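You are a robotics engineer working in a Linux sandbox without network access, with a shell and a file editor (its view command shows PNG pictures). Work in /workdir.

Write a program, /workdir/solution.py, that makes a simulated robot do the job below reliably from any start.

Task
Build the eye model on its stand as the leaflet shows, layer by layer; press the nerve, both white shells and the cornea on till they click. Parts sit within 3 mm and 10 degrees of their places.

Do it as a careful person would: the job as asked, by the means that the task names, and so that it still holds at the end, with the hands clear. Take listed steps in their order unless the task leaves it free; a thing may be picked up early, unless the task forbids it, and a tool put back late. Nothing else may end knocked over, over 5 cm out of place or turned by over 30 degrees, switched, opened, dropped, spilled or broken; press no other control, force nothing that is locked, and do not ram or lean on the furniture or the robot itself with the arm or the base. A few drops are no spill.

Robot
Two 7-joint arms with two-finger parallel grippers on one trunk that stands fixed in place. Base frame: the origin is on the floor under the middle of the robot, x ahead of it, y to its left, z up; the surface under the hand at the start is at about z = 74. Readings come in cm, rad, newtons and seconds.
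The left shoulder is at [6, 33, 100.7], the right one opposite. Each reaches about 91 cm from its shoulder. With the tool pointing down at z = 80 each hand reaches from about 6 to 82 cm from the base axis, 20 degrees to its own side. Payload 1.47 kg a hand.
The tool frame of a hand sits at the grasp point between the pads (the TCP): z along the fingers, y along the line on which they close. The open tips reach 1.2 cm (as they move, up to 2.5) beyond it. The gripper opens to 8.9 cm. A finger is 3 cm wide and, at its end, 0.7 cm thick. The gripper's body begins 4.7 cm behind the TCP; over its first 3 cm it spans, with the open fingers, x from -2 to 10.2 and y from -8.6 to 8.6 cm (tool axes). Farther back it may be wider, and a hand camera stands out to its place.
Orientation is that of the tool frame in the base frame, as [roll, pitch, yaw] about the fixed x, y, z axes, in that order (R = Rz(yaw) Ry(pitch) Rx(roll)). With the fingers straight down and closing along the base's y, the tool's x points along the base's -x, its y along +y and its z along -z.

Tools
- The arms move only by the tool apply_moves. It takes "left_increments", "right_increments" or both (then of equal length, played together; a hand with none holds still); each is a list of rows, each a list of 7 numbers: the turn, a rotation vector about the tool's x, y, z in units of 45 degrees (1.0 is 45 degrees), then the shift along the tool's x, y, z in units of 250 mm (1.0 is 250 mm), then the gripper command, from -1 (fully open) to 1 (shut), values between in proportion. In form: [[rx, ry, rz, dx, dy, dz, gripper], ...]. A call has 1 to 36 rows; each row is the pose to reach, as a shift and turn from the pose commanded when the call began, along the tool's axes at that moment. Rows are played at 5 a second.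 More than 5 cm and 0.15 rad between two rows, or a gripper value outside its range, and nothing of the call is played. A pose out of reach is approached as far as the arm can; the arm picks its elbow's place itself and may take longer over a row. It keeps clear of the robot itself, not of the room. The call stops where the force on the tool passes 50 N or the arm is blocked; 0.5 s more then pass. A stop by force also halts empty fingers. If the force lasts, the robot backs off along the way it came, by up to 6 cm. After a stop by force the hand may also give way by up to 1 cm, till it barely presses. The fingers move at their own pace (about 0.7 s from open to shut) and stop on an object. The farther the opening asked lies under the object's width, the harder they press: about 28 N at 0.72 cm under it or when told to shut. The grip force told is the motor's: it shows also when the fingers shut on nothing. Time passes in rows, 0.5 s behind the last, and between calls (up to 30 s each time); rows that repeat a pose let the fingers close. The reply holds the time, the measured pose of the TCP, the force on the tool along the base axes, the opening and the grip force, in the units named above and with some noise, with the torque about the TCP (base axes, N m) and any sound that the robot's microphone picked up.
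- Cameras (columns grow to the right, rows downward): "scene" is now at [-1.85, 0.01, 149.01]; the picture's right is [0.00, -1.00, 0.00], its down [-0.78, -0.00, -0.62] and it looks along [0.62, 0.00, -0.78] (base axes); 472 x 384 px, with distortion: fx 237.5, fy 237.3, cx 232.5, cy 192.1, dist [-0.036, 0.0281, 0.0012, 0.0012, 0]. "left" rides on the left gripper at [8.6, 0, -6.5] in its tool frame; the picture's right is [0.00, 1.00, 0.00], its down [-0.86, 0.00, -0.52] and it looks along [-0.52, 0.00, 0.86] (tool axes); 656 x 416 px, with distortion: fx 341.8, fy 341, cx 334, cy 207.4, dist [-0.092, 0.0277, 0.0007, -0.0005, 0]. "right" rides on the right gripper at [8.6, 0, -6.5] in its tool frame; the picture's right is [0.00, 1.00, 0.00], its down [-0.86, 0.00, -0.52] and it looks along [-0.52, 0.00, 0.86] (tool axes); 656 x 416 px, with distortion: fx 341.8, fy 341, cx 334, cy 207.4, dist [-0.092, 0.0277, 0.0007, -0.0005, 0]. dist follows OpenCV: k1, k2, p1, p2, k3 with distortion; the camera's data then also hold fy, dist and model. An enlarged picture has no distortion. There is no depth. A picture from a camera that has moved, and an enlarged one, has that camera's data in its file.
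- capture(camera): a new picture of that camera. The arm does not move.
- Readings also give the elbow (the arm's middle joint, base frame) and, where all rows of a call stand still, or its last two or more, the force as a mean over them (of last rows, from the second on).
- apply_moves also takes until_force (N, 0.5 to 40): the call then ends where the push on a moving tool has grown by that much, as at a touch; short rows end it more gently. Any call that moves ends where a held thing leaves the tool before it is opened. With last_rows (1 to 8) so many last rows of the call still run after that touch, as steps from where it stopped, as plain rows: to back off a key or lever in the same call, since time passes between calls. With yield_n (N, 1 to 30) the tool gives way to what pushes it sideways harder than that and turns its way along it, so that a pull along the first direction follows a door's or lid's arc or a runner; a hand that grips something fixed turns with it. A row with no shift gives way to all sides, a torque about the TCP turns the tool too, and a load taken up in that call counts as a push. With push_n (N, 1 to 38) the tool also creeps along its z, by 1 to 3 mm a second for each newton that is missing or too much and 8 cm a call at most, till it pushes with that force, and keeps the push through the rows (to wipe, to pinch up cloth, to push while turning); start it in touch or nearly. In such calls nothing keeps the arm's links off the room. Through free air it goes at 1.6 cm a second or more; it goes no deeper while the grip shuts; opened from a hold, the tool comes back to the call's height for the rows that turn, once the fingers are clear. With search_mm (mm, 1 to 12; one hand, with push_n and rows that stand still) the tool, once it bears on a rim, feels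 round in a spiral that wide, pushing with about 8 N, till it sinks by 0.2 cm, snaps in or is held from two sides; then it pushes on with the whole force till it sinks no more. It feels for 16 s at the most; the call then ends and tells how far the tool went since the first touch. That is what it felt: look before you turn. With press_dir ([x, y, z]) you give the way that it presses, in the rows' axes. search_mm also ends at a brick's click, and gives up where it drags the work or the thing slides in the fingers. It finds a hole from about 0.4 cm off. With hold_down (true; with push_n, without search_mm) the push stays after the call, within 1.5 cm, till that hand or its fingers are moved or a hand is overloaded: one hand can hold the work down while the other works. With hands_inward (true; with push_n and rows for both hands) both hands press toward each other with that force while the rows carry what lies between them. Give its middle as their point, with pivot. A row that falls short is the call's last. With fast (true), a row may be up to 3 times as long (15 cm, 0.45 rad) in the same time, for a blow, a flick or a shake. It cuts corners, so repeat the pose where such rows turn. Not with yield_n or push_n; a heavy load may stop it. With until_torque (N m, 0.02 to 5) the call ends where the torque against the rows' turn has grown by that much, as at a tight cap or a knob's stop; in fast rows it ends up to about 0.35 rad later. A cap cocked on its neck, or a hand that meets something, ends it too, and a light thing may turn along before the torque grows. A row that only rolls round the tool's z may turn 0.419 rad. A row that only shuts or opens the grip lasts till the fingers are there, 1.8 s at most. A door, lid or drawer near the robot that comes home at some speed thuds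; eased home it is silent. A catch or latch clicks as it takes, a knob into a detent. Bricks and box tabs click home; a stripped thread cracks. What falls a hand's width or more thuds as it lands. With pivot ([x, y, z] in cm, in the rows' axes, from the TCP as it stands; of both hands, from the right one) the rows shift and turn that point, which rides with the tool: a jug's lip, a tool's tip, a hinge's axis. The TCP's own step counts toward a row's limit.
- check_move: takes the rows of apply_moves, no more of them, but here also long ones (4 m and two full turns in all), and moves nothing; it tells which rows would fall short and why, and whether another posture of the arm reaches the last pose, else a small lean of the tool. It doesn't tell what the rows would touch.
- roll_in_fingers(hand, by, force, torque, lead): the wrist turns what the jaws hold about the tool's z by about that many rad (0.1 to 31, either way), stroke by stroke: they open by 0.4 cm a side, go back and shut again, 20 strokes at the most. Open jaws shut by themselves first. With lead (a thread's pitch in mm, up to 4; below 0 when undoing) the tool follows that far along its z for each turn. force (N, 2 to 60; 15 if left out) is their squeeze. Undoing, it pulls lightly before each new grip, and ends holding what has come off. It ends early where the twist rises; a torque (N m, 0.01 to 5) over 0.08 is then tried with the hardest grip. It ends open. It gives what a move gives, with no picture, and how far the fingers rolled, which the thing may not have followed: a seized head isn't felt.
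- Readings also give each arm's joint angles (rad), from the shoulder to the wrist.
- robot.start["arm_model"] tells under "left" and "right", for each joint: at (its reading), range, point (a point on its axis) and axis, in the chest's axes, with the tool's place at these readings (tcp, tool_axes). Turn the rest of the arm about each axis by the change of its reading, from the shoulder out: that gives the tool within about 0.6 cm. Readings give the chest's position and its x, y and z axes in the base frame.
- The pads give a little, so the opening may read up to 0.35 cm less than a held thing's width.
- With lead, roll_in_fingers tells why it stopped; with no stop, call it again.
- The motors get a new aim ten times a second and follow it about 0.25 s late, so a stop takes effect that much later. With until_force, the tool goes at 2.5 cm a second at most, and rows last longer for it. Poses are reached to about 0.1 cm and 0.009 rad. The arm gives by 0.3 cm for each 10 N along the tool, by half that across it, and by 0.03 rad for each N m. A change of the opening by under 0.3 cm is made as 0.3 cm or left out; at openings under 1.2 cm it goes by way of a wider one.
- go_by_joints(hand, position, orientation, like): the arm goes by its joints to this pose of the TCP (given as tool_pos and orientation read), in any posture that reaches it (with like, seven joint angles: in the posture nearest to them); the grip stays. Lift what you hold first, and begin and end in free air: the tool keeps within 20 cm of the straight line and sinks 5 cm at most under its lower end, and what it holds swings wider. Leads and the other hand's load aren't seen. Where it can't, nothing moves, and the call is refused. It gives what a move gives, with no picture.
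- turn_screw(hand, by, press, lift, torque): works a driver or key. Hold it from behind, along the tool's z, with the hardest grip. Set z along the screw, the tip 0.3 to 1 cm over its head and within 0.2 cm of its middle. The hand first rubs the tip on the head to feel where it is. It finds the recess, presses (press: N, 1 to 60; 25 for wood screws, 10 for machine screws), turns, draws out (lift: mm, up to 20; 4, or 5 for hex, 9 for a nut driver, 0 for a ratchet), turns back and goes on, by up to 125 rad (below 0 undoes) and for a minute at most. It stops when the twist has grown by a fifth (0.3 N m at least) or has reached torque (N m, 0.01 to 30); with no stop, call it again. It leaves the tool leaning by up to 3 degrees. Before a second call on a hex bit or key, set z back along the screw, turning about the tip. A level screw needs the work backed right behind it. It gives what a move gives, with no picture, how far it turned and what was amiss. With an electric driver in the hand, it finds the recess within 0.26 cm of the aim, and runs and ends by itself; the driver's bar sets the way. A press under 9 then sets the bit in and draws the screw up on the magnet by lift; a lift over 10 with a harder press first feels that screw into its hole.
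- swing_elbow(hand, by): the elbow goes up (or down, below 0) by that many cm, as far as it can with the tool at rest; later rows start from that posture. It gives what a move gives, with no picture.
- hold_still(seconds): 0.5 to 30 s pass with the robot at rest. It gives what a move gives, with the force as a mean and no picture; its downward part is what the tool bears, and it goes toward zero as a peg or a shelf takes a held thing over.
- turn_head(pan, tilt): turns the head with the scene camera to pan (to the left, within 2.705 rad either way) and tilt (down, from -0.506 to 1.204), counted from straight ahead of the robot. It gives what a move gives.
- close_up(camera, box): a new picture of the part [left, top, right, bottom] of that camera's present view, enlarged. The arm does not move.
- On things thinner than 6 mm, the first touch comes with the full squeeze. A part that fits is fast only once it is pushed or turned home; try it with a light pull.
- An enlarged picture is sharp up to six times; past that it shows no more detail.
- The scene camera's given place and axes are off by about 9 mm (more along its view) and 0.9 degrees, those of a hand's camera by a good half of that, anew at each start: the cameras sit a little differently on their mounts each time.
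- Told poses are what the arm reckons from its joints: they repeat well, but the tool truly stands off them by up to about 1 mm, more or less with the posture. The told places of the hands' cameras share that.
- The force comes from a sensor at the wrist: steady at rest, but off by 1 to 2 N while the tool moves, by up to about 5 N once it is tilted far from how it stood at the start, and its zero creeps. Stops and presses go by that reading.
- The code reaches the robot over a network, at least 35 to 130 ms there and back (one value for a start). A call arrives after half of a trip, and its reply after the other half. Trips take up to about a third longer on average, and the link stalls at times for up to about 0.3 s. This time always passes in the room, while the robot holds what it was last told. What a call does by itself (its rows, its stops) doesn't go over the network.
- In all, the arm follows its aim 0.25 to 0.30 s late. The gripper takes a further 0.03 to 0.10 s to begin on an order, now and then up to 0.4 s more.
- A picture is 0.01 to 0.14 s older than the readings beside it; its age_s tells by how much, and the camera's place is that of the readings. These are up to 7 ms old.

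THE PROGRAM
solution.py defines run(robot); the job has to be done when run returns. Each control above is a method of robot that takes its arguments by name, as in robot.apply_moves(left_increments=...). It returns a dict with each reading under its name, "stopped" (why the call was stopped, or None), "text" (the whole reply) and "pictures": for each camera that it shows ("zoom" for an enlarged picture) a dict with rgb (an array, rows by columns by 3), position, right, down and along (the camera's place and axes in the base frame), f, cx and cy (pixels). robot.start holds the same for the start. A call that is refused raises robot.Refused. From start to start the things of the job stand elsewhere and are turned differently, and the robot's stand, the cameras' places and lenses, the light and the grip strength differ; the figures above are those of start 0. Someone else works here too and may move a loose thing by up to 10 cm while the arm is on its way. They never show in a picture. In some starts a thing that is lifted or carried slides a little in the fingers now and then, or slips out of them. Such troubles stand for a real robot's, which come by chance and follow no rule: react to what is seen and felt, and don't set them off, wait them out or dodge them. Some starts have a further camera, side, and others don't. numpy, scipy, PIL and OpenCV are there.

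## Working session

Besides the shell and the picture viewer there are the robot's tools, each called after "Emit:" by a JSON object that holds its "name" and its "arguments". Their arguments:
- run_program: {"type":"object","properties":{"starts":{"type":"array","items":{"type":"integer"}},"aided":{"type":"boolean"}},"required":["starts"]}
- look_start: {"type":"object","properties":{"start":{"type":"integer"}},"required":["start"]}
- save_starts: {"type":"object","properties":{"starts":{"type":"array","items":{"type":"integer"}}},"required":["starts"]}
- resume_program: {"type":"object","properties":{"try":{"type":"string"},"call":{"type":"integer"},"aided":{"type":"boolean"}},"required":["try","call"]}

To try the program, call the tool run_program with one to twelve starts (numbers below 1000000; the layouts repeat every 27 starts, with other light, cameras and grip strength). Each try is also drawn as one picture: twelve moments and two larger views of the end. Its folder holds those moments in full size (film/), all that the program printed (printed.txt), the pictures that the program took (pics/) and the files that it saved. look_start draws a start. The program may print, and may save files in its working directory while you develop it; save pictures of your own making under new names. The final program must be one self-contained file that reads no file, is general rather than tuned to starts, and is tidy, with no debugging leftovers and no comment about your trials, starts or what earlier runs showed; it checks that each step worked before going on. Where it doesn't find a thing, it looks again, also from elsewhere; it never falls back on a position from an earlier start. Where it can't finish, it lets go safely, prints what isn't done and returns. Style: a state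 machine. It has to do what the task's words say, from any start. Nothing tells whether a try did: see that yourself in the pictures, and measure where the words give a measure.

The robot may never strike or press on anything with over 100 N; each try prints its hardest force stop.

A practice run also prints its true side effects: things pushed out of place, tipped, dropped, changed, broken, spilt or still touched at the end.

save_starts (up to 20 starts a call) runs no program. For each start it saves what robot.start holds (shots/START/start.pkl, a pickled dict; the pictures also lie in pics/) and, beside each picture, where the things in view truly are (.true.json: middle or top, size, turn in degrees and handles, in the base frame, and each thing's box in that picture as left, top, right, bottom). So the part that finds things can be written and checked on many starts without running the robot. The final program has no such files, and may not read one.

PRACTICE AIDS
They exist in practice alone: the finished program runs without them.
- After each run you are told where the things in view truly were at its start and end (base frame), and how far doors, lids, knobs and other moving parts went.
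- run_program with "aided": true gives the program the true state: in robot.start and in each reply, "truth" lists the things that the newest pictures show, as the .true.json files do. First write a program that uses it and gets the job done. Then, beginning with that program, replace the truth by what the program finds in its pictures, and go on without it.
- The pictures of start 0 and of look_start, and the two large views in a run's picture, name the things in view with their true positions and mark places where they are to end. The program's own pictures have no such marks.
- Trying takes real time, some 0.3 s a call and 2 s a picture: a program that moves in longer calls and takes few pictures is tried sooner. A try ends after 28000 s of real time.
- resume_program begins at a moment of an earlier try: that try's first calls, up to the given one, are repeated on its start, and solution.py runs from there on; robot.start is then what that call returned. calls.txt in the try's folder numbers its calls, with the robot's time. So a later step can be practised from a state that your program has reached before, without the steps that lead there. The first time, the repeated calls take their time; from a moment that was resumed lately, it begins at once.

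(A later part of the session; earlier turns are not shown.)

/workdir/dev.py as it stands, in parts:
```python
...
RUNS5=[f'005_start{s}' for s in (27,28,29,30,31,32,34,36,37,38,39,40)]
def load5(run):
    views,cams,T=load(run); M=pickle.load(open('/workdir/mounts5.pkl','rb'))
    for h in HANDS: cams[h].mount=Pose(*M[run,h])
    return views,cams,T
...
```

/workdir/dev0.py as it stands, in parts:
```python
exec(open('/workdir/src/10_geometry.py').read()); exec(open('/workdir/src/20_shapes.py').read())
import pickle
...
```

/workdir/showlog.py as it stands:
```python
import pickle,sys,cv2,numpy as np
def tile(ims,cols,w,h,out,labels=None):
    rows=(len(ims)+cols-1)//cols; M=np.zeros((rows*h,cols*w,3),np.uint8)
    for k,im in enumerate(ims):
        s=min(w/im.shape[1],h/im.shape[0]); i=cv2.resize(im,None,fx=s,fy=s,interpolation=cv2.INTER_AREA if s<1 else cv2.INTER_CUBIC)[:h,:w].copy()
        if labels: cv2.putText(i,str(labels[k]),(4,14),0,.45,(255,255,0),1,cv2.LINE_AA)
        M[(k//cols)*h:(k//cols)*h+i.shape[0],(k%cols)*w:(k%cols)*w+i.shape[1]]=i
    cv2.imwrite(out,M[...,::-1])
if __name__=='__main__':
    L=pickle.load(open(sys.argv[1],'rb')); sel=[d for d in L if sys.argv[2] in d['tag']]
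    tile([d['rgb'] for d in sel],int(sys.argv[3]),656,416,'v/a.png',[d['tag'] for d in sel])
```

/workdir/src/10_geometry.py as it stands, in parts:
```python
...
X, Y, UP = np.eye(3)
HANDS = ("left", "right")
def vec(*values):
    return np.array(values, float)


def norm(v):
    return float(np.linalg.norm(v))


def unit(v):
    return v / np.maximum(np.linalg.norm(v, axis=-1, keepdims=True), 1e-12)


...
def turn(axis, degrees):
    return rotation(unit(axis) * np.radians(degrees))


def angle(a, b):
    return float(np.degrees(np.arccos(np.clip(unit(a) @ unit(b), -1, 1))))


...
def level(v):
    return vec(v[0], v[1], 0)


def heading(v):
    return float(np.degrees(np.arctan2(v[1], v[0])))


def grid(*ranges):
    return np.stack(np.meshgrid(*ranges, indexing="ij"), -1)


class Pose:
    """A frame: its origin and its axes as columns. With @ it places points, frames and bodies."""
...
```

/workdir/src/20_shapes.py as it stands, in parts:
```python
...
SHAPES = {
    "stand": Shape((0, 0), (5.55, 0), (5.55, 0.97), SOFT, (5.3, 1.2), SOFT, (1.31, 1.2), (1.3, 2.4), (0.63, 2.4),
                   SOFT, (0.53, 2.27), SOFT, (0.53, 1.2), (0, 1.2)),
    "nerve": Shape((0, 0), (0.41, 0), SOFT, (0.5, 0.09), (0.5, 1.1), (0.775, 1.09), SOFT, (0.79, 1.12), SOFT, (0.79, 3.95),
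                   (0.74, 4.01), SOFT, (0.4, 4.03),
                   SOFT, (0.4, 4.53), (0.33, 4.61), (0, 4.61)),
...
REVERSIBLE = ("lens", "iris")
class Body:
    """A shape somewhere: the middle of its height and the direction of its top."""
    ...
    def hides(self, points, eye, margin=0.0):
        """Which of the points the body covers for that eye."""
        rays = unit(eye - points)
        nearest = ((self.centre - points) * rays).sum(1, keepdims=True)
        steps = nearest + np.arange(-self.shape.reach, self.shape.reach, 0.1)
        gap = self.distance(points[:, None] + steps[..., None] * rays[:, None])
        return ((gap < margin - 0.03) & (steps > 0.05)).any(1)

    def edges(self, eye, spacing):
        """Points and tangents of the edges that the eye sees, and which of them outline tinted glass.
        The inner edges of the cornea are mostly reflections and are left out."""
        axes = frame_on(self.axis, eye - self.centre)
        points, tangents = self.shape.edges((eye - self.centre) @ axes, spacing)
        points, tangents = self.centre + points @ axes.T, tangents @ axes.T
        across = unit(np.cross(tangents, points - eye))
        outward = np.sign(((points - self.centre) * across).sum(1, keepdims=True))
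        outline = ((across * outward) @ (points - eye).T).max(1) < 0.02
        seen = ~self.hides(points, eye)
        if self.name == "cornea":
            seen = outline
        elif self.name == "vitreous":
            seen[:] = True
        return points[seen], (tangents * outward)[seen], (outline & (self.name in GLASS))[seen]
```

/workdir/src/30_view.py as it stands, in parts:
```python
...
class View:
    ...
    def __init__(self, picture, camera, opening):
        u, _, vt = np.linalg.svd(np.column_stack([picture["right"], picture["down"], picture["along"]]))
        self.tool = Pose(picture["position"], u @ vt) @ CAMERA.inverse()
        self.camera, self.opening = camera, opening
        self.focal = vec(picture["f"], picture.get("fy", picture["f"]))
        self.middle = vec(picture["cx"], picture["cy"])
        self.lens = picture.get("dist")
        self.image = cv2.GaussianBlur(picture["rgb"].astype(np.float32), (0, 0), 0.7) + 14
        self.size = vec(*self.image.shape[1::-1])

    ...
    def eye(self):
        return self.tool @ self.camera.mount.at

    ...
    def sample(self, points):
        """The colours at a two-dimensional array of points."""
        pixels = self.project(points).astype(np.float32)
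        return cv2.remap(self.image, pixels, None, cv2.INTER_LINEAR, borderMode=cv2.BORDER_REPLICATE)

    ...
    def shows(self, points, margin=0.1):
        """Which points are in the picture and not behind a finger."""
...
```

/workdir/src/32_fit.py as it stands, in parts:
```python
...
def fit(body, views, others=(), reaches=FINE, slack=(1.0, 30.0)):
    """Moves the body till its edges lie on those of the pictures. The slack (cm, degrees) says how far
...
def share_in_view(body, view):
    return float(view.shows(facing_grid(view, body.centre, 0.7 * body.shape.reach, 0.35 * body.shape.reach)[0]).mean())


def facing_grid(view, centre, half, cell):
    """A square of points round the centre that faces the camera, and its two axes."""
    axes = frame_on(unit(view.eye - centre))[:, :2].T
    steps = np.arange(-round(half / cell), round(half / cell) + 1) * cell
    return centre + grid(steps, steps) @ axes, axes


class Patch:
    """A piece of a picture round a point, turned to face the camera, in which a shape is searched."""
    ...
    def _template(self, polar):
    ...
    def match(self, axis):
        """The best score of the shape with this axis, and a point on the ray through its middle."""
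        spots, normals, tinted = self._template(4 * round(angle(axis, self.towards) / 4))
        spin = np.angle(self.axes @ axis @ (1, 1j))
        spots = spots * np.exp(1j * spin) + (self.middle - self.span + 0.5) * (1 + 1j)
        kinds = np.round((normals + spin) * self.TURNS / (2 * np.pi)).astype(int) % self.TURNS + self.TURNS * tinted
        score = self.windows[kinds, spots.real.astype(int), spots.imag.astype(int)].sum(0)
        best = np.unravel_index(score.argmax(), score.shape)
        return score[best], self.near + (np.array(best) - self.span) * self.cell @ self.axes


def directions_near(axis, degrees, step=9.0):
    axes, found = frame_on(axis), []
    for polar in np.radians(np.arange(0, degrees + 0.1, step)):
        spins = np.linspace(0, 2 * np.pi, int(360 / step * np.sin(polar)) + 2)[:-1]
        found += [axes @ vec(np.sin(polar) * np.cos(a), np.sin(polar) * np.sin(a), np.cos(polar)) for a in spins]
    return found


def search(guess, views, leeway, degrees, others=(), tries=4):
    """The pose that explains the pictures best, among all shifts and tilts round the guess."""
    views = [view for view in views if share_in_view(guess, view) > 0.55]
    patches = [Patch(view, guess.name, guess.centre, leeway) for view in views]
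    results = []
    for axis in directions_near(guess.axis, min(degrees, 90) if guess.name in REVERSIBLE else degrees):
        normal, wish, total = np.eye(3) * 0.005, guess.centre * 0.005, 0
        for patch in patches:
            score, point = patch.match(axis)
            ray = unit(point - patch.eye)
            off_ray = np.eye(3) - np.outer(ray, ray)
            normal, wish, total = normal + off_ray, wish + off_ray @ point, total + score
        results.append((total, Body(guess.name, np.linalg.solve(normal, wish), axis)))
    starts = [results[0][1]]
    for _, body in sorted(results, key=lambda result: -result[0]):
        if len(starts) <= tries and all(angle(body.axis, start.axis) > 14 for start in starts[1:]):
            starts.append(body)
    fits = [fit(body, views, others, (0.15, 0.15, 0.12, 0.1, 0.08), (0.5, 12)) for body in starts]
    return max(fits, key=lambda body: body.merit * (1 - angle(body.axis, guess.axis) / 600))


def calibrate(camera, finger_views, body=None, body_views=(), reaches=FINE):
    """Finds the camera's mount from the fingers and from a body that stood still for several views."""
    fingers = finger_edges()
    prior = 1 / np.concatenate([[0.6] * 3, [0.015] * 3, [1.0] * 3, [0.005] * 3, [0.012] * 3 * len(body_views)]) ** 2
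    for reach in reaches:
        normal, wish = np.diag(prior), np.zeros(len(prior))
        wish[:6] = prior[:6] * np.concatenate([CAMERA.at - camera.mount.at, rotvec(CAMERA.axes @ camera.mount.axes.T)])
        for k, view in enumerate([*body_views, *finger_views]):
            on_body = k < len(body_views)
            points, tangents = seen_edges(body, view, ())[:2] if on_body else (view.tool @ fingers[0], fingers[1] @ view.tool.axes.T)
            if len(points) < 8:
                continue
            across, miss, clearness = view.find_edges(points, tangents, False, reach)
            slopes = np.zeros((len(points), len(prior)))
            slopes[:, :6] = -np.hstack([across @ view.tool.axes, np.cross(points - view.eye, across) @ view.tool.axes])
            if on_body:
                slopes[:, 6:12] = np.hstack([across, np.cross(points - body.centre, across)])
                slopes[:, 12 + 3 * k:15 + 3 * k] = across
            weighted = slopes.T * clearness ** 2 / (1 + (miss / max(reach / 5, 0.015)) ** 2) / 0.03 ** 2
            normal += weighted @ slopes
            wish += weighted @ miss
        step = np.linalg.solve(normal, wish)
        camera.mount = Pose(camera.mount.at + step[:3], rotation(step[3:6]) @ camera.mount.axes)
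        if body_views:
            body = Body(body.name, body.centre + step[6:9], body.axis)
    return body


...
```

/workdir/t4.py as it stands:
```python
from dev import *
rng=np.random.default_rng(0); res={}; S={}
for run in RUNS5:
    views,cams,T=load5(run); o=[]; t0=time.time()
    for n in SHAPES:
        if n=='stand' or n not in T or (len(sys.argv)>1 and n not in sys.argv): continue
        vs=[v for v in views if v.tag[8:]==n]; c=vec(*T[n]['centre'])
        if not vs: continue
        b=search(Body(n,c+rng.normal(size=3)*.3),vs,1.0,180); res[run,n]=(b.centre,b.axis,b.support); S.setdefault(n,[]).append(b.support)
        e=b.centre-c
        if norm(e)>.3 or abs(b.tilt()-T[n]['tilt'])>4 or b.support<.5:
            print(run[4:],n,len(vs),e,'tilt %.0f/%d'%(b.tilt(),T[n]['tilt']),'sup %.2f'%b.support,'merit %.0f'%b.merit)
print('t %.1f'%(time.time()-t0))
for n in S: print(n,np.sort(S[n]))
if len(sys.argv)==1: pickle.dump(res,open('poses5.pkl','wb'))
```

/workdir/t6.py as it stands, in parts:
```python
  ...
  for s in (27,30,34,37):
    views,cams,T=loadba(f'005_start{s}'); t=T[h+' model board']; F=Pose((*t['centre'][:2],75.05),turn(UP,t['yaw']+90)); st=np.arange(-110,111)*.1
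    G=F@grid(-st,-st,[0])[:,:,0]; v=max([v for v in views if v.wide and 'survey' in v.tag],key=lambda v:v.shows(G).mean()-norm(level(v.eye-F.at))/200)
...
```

View /workdir/v/a.png

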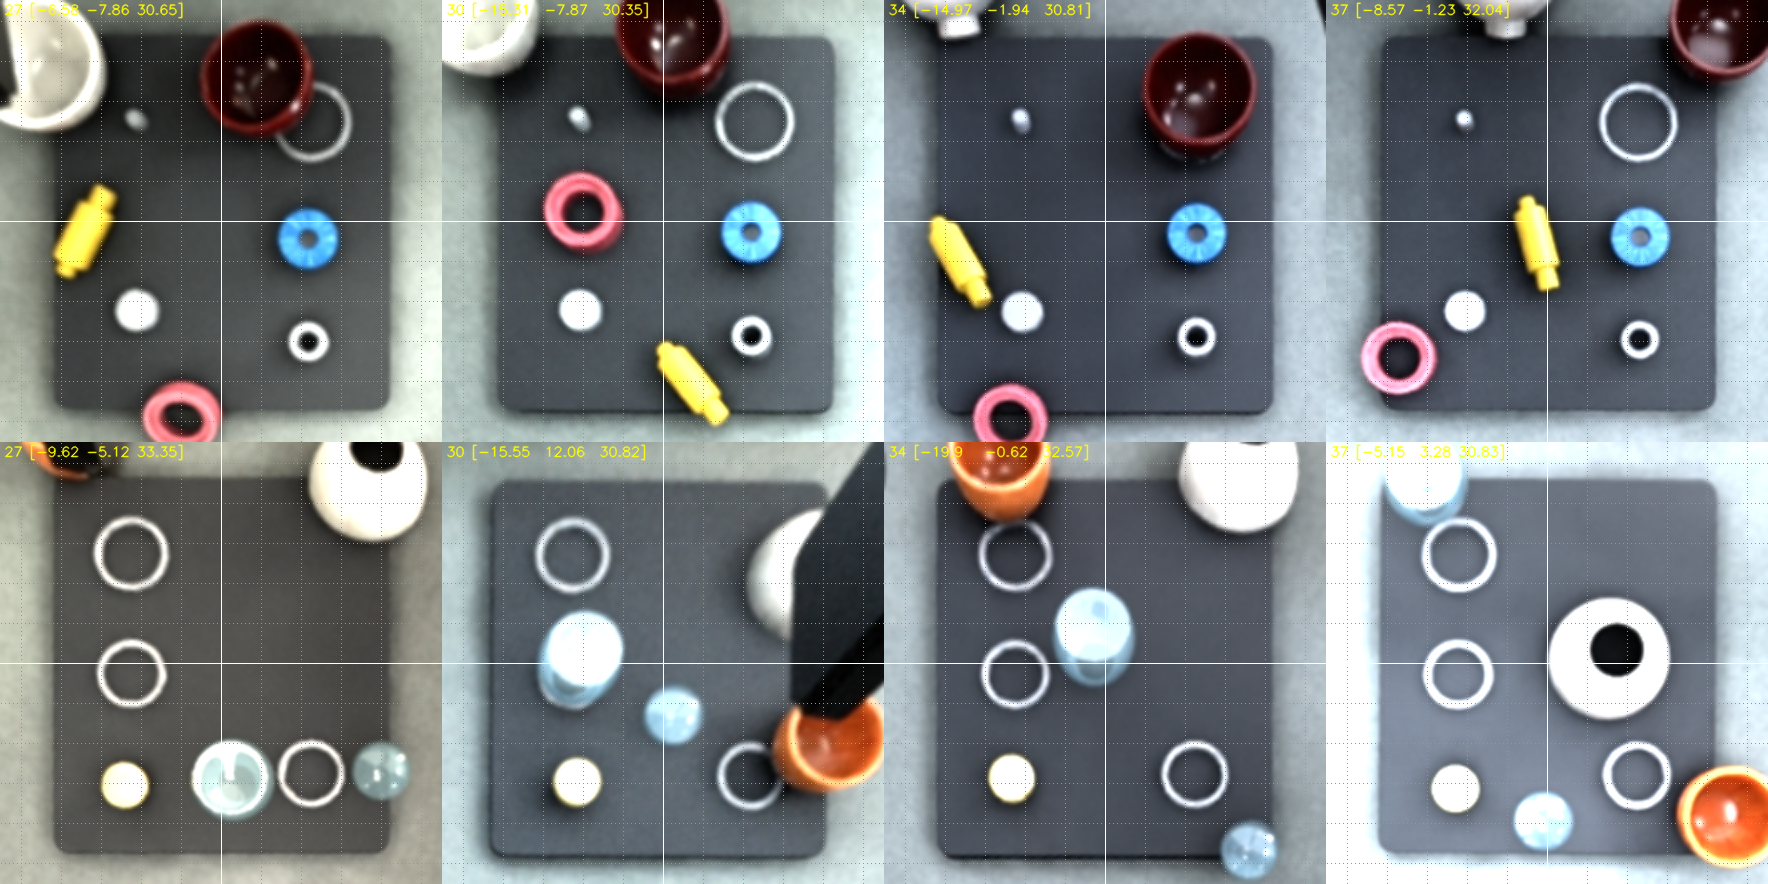

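```bash
cd /workdir; python - <<'E'
s=open('src/32_fit.py').read()
a=s.index('def search('); b=s.index('def calibrate(')
s=s[:a]+'''def search(guess, views, leeway, degrees, others=(), tries=3):
    """The pose that explains the pictures best, among all shifts and tilts round the guess."""
    views = [view for view in views if share_in_view(guess, view) > 0.55]
    patches = [Patch(view, guess.name, guess.centre, leeway) for view in views]

    def ranked(axes):
        results = []
        for axis in axes:
            normal, wish, total = np.eye(3) * 0.005, guess.centre * 0.005, 0
            for patch in patches:
                score, point = patch.match(axis)
                ray = unit(point - patch.eye)
                off_ray = np.eye(3) - np.outer(ray, ray)
                normal, wish, total = normal + off_ray, wish + off_ray @ point, total + score
            results.append((total, Body(guess.name, np.linalg.solve(normal, wish), axis)))
        return [body for _, body in sorted(results, key=lambda result: -result[0])]

    starts = []
    for body in ranked(directions_near(guess.axis, min(degrees, 90) if guess.name in REVERSIBLE else degrees)):
        if len(starts) < tries and all(angle(body.axis, start.axis) > 14 for start in starts):
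            starts.append(body)
    starts = ranked([guess.axis]) + [ranked(directions_near(start.axis, 6, 3))[0] for start in starts]
    fits = [fit(body, views, others, (0.15, 0.15, 0.12, 0.1, 0.08), (0.4, 8)) for body in starts]
    return max(fits, key=lambda body: body.merit - abs(body.merit) * angle(body.axis, guess.axis) / 600)


'''+s[b:]
s=s.replace("self._template(4 * round(angle(axis, self.towards) / 4))","self._template(3 * round(angle(axis, self.towards) / 3))")
open('src/32_fit.py','w').write(s)
s=open('src/20_shapes.py').read()
s=s.replace('''        seen = ~self.hides(points, eye)
        if self.name == "cornea":
            seen = outline
        elif self.name == "vitreous":
            seen[:] = True
''','''        seen = np.abs((tangents * unit(points - eye)).sum(1)) < 0.9
        if self.name == "cornea":
            seen &= outline
        elif self.name != "vitreous":
            seen &= ~self.hides(points, eye)
''')
open('src/20_shapes.py','w').write(s)
E
python t4.py | head -12
cat > src/34_survey.py <<'E'
# ---------------------------------------------------------------- finding things on the table

CELL = 0.25
MAP = grid(np.arange(25, 100, CELL), np.arange(-65, 65, CELL))

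# Ranges of log(red / green), log(green / blue) and log brightness, each relative to the bare table.
COLOURS = {
    "stand": ((-0.1, 0.15), (-0.2, 0.1), (-9, -0.7)),
    "nerve": ((-0.05, 0.33), (0.45, 9), (-1.2, 9)),
    "back shell": ((0.01, 0.14), (-0.05, 0.1), (0.0, 9)),
    "choroid": ((0.25, 9), (-0.15, 0.2), (-9, -0.65)),
    "retina": ((0.35, 9), (0.28, 9), (-1.6, 9)),
    "vitreous": ((-0.24, -0.035), (-0.17, 0.02), (-0.55, 9)),
    "lens": ((-0.03, 0.17), (0.08, 0.45), (0.05, 9)),
    "ring": ((0.25, 9), (-0.3, 0.1), (-0.9, 9)),
    "iris": ((-9, -0.2), (-9, -0.12), (-1.5, 9)),
    "front shell": ((0.0, 0.14), (-0.06, 0.1), (0.08, 9)),
    "cornea": ((-0.24, -0.035), (-0.17, 0.02), (-0.55, 9)),
}

BOARD = vec(9.5, 8.5, 0.8)  # half length, half width, thickness
# What stands on each board: place, outer radius, inner radius and height.
FIXTURES = (
    ((4.9, 4.2, 0.4, 0, 0.6), (-4.75, 4.2, 1.05, 0, 0.8), (-6.2, -4.5, 0.88, 0.5, 1.1), (-1.0, -4.5, 0.8, 0, 0.8),
     (4.95, -4.5, 1.97, 1.65, 0.25)),
    ((5.5, 4.5, 1.87, 1.55, 0.25), (-0.55, 4.5, 1.74, 1.4, 0.25), (-6.2, 4.5, 0.5, 0, 0.8), (-5.5, -4.5, 1.64, 1.35, 0.25)))


def map_points(z):
    return np.dstack([MAP, np.full(MAP.shape[:2], z)])


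def map_index(points):
    index = np.round((points[..., :2] - MAP[0, 0]) / CELL).astype(int)
    return tuple(np.moveaxis(np.clip(index, 0, np.array(MAP.shape[:2]) - 1), -1, 0))


def disc(radius):
    return cv2.getStructuringElement(cv2.MORPH_ELLIPSE, (2 * int(radius / CELL) + 1,) * 2)


def hues(view, points):
    colour = np.log(view.sample(points)) - view.camera.white
    return colour @ np.array([[1, 0, 1 / 3], [-1, 1, 1 / 3], [0, -1, 1 / 3]])


def from_above(view, z):
    """The hues of the map at height z, and where the view covers it."""
    if z not in view.maps:
        points = map_points(z)
        covered = view.shows(points, 0.25) & (np.linalg.norm(points - view.eye, axis=2) < 2.2 * (view.eye[2] - z))
        view.maps[z] = cv2.GaussianBlur(hues(view, points).astype(np.float32), (0, 0), 0.6), covered
    return view.maps[z]


def likeness(name, hue):
    low, high = np.array(COLOURS[name], np.float32).T
    return np.clip(0.5 + np.minimum(hue - low, high - hue) / (0.03, 0.03, 0.2), 0, 1).prod(-1)


def merged(views, z, measure):
    """The mean of a measure of the hues over the views, and where any of them covers the map."""
    maps = [from_above(view, z) for view in views]
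    count = sum(covered.astype(np.float32) for _, covered in maps)
    return (sum(measure(hue) * covered for hue, covered in maps) / np.maximum(count, 1)).astype(np.float32), count > 0


def candidates(name, views, table, count=4):
    """Places where a blot has the colour and the size of the part, best first."""
    shape, z = SHAPES[name], round(table + (1.2 if name == "stand" else 2.0), 1)
    alike, _ = merged(views, z, lambda hue: likeness(name, hue))
    radius = max(shape.radius, 1.3)
    inner, outer = (cv2.filter2D(alike, -1, disc(r).astype(np.float32)) for r in (radius, shape.reach + 2))
    score = inner / disc(radius).sum() - (outer - inner) / (disc(shape.reach + 2).sum() - disc(radius).sum())
    found = []
    while len(found) < count and score.max() > 0.12:
        place = MAP[np.unravel_index(score.argmax(), score.shape)]
        found.append(vec(*place, z))
        score[np.linalg.norm(MAP - place, axis=2) < shape.reach + 1.5] = 0
    return found


def colour_share(body, view):
    """How much of the body's middle has its colour."""
    points = facing_grid(view, body.centre, 0.7 * body.shape.radius, 0.1)[0]
    return float(likeness(body.name, cv2.blur(hues(view, points), (3, 3))).mean())


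def find_boards(views, table):
    """The two dark boards, each as its pose and its fixtures."""
    dark, covered = merged(views, round(table + BOARD[2], 1), lambda hue: np.clip(-(hue[..., 2] + 0.2) / 0.3, 0, 1))
    light, _ = merged(views, round(table + BOARD[2] + 0.4, 1), lambda hue: hue[..., 2])
    steps = grid(*[np.arange(-56, 57) * CELL] * 2)
    yaws, scores = np.arange(-90, 90, 2), []
    for yaw in yaws:
        out = (np.abs(steps @ turn(UP, yaw)[:2, :2]) - BOARD[:2]).max(2)
        band = -np.sign(out) * np.clip(1.2 - np.abs(out), 0, 1)
        scores.append(cv2.filter2D((dark - 0.5) * covered, -1, (band / np.abs(band).sum()).astype(np.float32)))
    scores, boards = np.array(scores), []
    while len(boards) < 2 and scores.max() > 0.15:
        k, *index = np.unravel_index(scores.argmax(), scores.shape)
        place = MAP[tuple(index)]
        scores[:, np.linalg.norm(MAP - place, axis=2) < 16] = 0
        around = np.array([turn(UP, a) @ X for a in range(0, 360, 20)])

        def gleam(choice):
            pose, fixtures = choice
            return np.mean([light[map_index(pose @ (vec(x, y, 0) + around * (outer + inner) / 2))].mean()
                            for x, y, outer, inner, _ in fixtures])

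        boards.append(max(((Pose((*place, table + BOARD[2]), turn(UP, yaws[k] + flip)), fixtures)
                           for flip in (0, 180) for fixtures in FIXTURES), key=gleam))
    return boards


def bare_table(views, table):
    """Where the map is smooth table: flooded from the robot's side, up to any edge."""
    bare = np.zeros(MAP.shape[:2], bool)
    for view in views:
        hue, covered = from_above(view, round(table, 1))
        slope = np.linalg.norm(np.stack(np.gradient(hue, axis=(0, 1))), axis=(0, 3))
        smooth = covered & (slope < 0.045) & (np.abs(hue[..., :2]).max(2) < 0.13) & (hue[..., 2] > -0.6)
        smooth = cv2.morphologyEx(smooth.astype(np.uint8), cv2.MORPH_OPEN, disc(0.5))
        _, labels = cv2.connectedComponents(smooth, connectivity=4)
        near = np.unique(labels[(MAP[..., 0] < view.eye[0] + 6) & (smooth > 0)])
        bare |= np.isin(labels, near)
    return bare


E
sed -i 's/        self.camera, self.opening = camera, opening$/        self.camera, self.opening, self.maps = camera, opening, {}/' src/30_view.py
cat >> dev.py <<'E'
def whiten(views,cams):
    for h in HANDS:
        vs=[v for v in views if v.side==h and v.wide and 'survey' in v.tag]; P=map_points(74)
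        cams[h].white=np.median(np.log(np.vstack([v.sample(P)[v.shows(P)&(np.abs(MAP[...,1])<40)&(MAP[...,0]<65)] for v in vs])),0)
    return [v for v in views if v.wide and 'survey' in v.tag]
E
cat > t7.py <<'E'
from dev import *
ims=[]
for run in RUNS5:
    views,cams,T=load5(run); W=whiten(views,cams); o=[]; t=time.time()
    for n in SHAPES:
        C=candidates(n,W,74.0,6); d=[norm(level(c-T[n]['centre'])) for c in C]; k=int(np.argmin(d)) if d else -1
        o.append('%s %d/%d %.1f'%(n[:3],k,len(C),d[k] if d else 99))
    t1=time.time(); B=find_boards(W,74.0); t2=time.time()
    for p,f in B:
        tr=T[HANDS[FIXTURES.index(f)]+' model board']; o.append('%.1f %.0f'%(norm(level(p.at-tr['centre'])),heading(p.axes[:,0])-tr['yaw']-90))
    print(run[9:],' | '.join(o),'t %.1f %.1f'%(t1-t,t2-t1))
    bare=bare_table(W,74.0); L,_=merged(W,74.0,lambda h:h[...,2]); im=np.clip(np.exp(L)*130,0,255).astype(np.uint8); im=np.dstack([im,im,im]); im[bare,1]=200; ims.append(im[::-1,::-1].copy())
tile(ims,4,480,277,'v/a.png')
E
python t7.py
```

```text
start27 front shell 2 [0.13 0.27 0.06] tilt 11/11 sup 0.95 merit 141
start28 choroid 2 [-0.28  0.06  0.11] tilt 0/0 sup 0.87 merit 257
start32 choroid 2 [-0.11 -0.01  0.31] tilt 27/27 sup 0.88 merit 261
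start36 cornea 2 [-0.05 -0.02  0.03] tilt 12/0 sup 0.80 merit 94
start37 back shell 2 [0.16 0.1  0.15] tilt 55/50 sup 0.51 merit 50
start38 vitreous 2 [-0.13 -0.11 -0.31] tilt 1/0 sup 0.74 merit 176
start38 front shell 2 [-0.23 -0.17 -0.16] tilt 12/12 sup 0.95 merit 282
start38 cornea 2 [-0.2  -0.2  -0.19] tilt 35/35 sup 0.89 merit 103
start39 vitreous 2 [ 0.14  0.14 -0.27] tilt 1/0 sup 0.75 merit 173
start39 ring 1 [-0.06 -0.18  0.32] tilt 26/25 sup 0.79 merit 152
t 3.2
nerve [0.78 0.82 0.82 0.82 0.83 0.83 0.84 0.85 0.86 0.87 0.88 0.89]
27 sta 0/6 0.3 | ner 0/2 0.4 | bac 5/6 20.7 | cho 0/1 0.7 | ret 0/6 0.3 | vit 1/6 0.3 | len 1/6 0.1 | rin 0/3 0.1 | iri 0/1 0.2 | fro 0/6 0.5 | cor 0/6 0.5 | 0.5 0 | 0.3 0 t 1.1 1.3
28 sta 0/6 0.5 | ner 0/1 0.0 | bac 0/6 0.9 | cho 0/1 0.4 | ret 0/6 0.1 | vit 0/5 0.2 | len 1/6 0.1 | rin 0/1 0.1 | iri 0/2 0.2 | fro 0/6 0.4 | cor 0/5 0.3 | 0.3 -1 | 0.5 -5 t 0.9 1.2
29 sta 0/6 0.2 | ner 0/2 0.7 | bac 0/6 1.4 | cho 0/2 0.3 | ret 0/6 0.1 | vit 0/3 0.3 | len 2/6 0.3 | rin 1/5 0.7 | iri 0/1 0.4 | fro 2/6 0.3 | cor 0/5 0.3 | 0.3 0 | 0.2 -1 t 0.9 1.2
30 sta 0/6 0.4 | ner 0/2 0.0 | bac 4/6 2.6 | cho 0/2 0.2 | ret 0/6 0.5 | vit 0/6 0.2 | len 1/6 0.4 | rin 0/1 0.0 | iri 0/1 0.2 | fro 0/6 0.4 | cor 0/6 0.5 | 38.6 183 | 87.7 0 t 1.0 1.2
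31 sta 0/6 0.6 | ner 0/2 0.1 | bac 1/6 1.3 | cho 0/2 0.2 | ret 0/6 0.4 | vit 0/6 0.1 | len 0/4 0.4 | rin 0/3 0.3 | iri 0/1 0.1 | fro 1/6 0.4 | cor 0/6 0.2 | 0.3 0 | 37.4 -98 t 1.0 1.2
32 sta 0/6 0.3 | ner 0/3 0.4 | bac 0/6 1.7 | cho 0/1 0.4 | ret 0/6 0.4 | vit 0/3 0.1 | len 1/6 0.1 | rin 0/2 0.3 | iri 0/2 0.2 | fro 2/6 0.1 | cor 0/4 0.1 | 0.3 0 | 0.2 -1 t 1.0 1.2
34 sta 0/6 1.2 | ner 0/2 0.4 | bac 1/6 0.4 | cho 0/2 0.4 | ret 0/6 0.6 | vit 0/6 0.3 | len 0/5 0.3 | rin 0/3 0.2 | iri 0/2 0.3 | fro 0/6 0.7 | cor 0/6 0.3 | 0.5 0 | 38.0 90 t 0.9 1.2
36 sta 0/6 0.3 | ner 0/2 0.5 | bac 0/6 2.6 | cho 0/2 0.5 | ret 0/6 0.1 | vit 0/3 0.2 | len 4/6 46.1 | rin 0/2 0.4 | iri 0/2 0.1 | fro 1/6 0.4 | cor 0/5 0.2 | 0.2 0 | 1.5 90 t 0.9 1.2
37 sta 0/6 0.3 | ner 0/2 0.1 | bac 1/6 0.5 | cho 0/1 0.3 | ret 0/6 0.1 | vit 0/3 0.2 | len 4/6 46.0 | rin 1/4 0.4 | iri 0/1 0.3 | fro 0/6 0.1 | cor 0/6 0.1 | 0.0 -2 | 0.4 0 t 0.9 1.2
38 sta 0/6 0.4 | ner 0/2 0.4 | bac 0/6 0.7 | cho 0/1 0.3 | ret 0/6 0.4 | vit 0/4 0.4 | len 1/6 0.3 | rin 0/2 0.2 | iri 0/2 0.2 | fro 1/6 0.8 | cor 0/6 0.2 | 0.4 181 | 0.4 -3 t 0.9 1.2
39 sta 0/6 0.1 | ner 0/2 0.6 | bac 0/6 1.6 | cho 0/2 0.2 | ret 0/6 0.4 | vit 0/3 0.1 | len 0/6 0.1 | rin 0/4 0.3 | iri 0/2 0.4 | fro 2/6 0.2 | cor 0/5 0.1 | 0.1 -1 | 0.4 -3 t 1.0 1.2
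40 sta 0/6 0.5 | ner 0/1 0.1 | bac 1/6 0.8 | cho 0/2 0.4 | ret 0/6 1.0 | vit 0/2 0.3 | len 0/6 0.4 | rin 0/2 0.5 | iri 0/1 0.2 | fro 2/6 0.7 | cor 0/3 0.4 | 0.5 0 | 39.0 74 t 1.0 1.2
```

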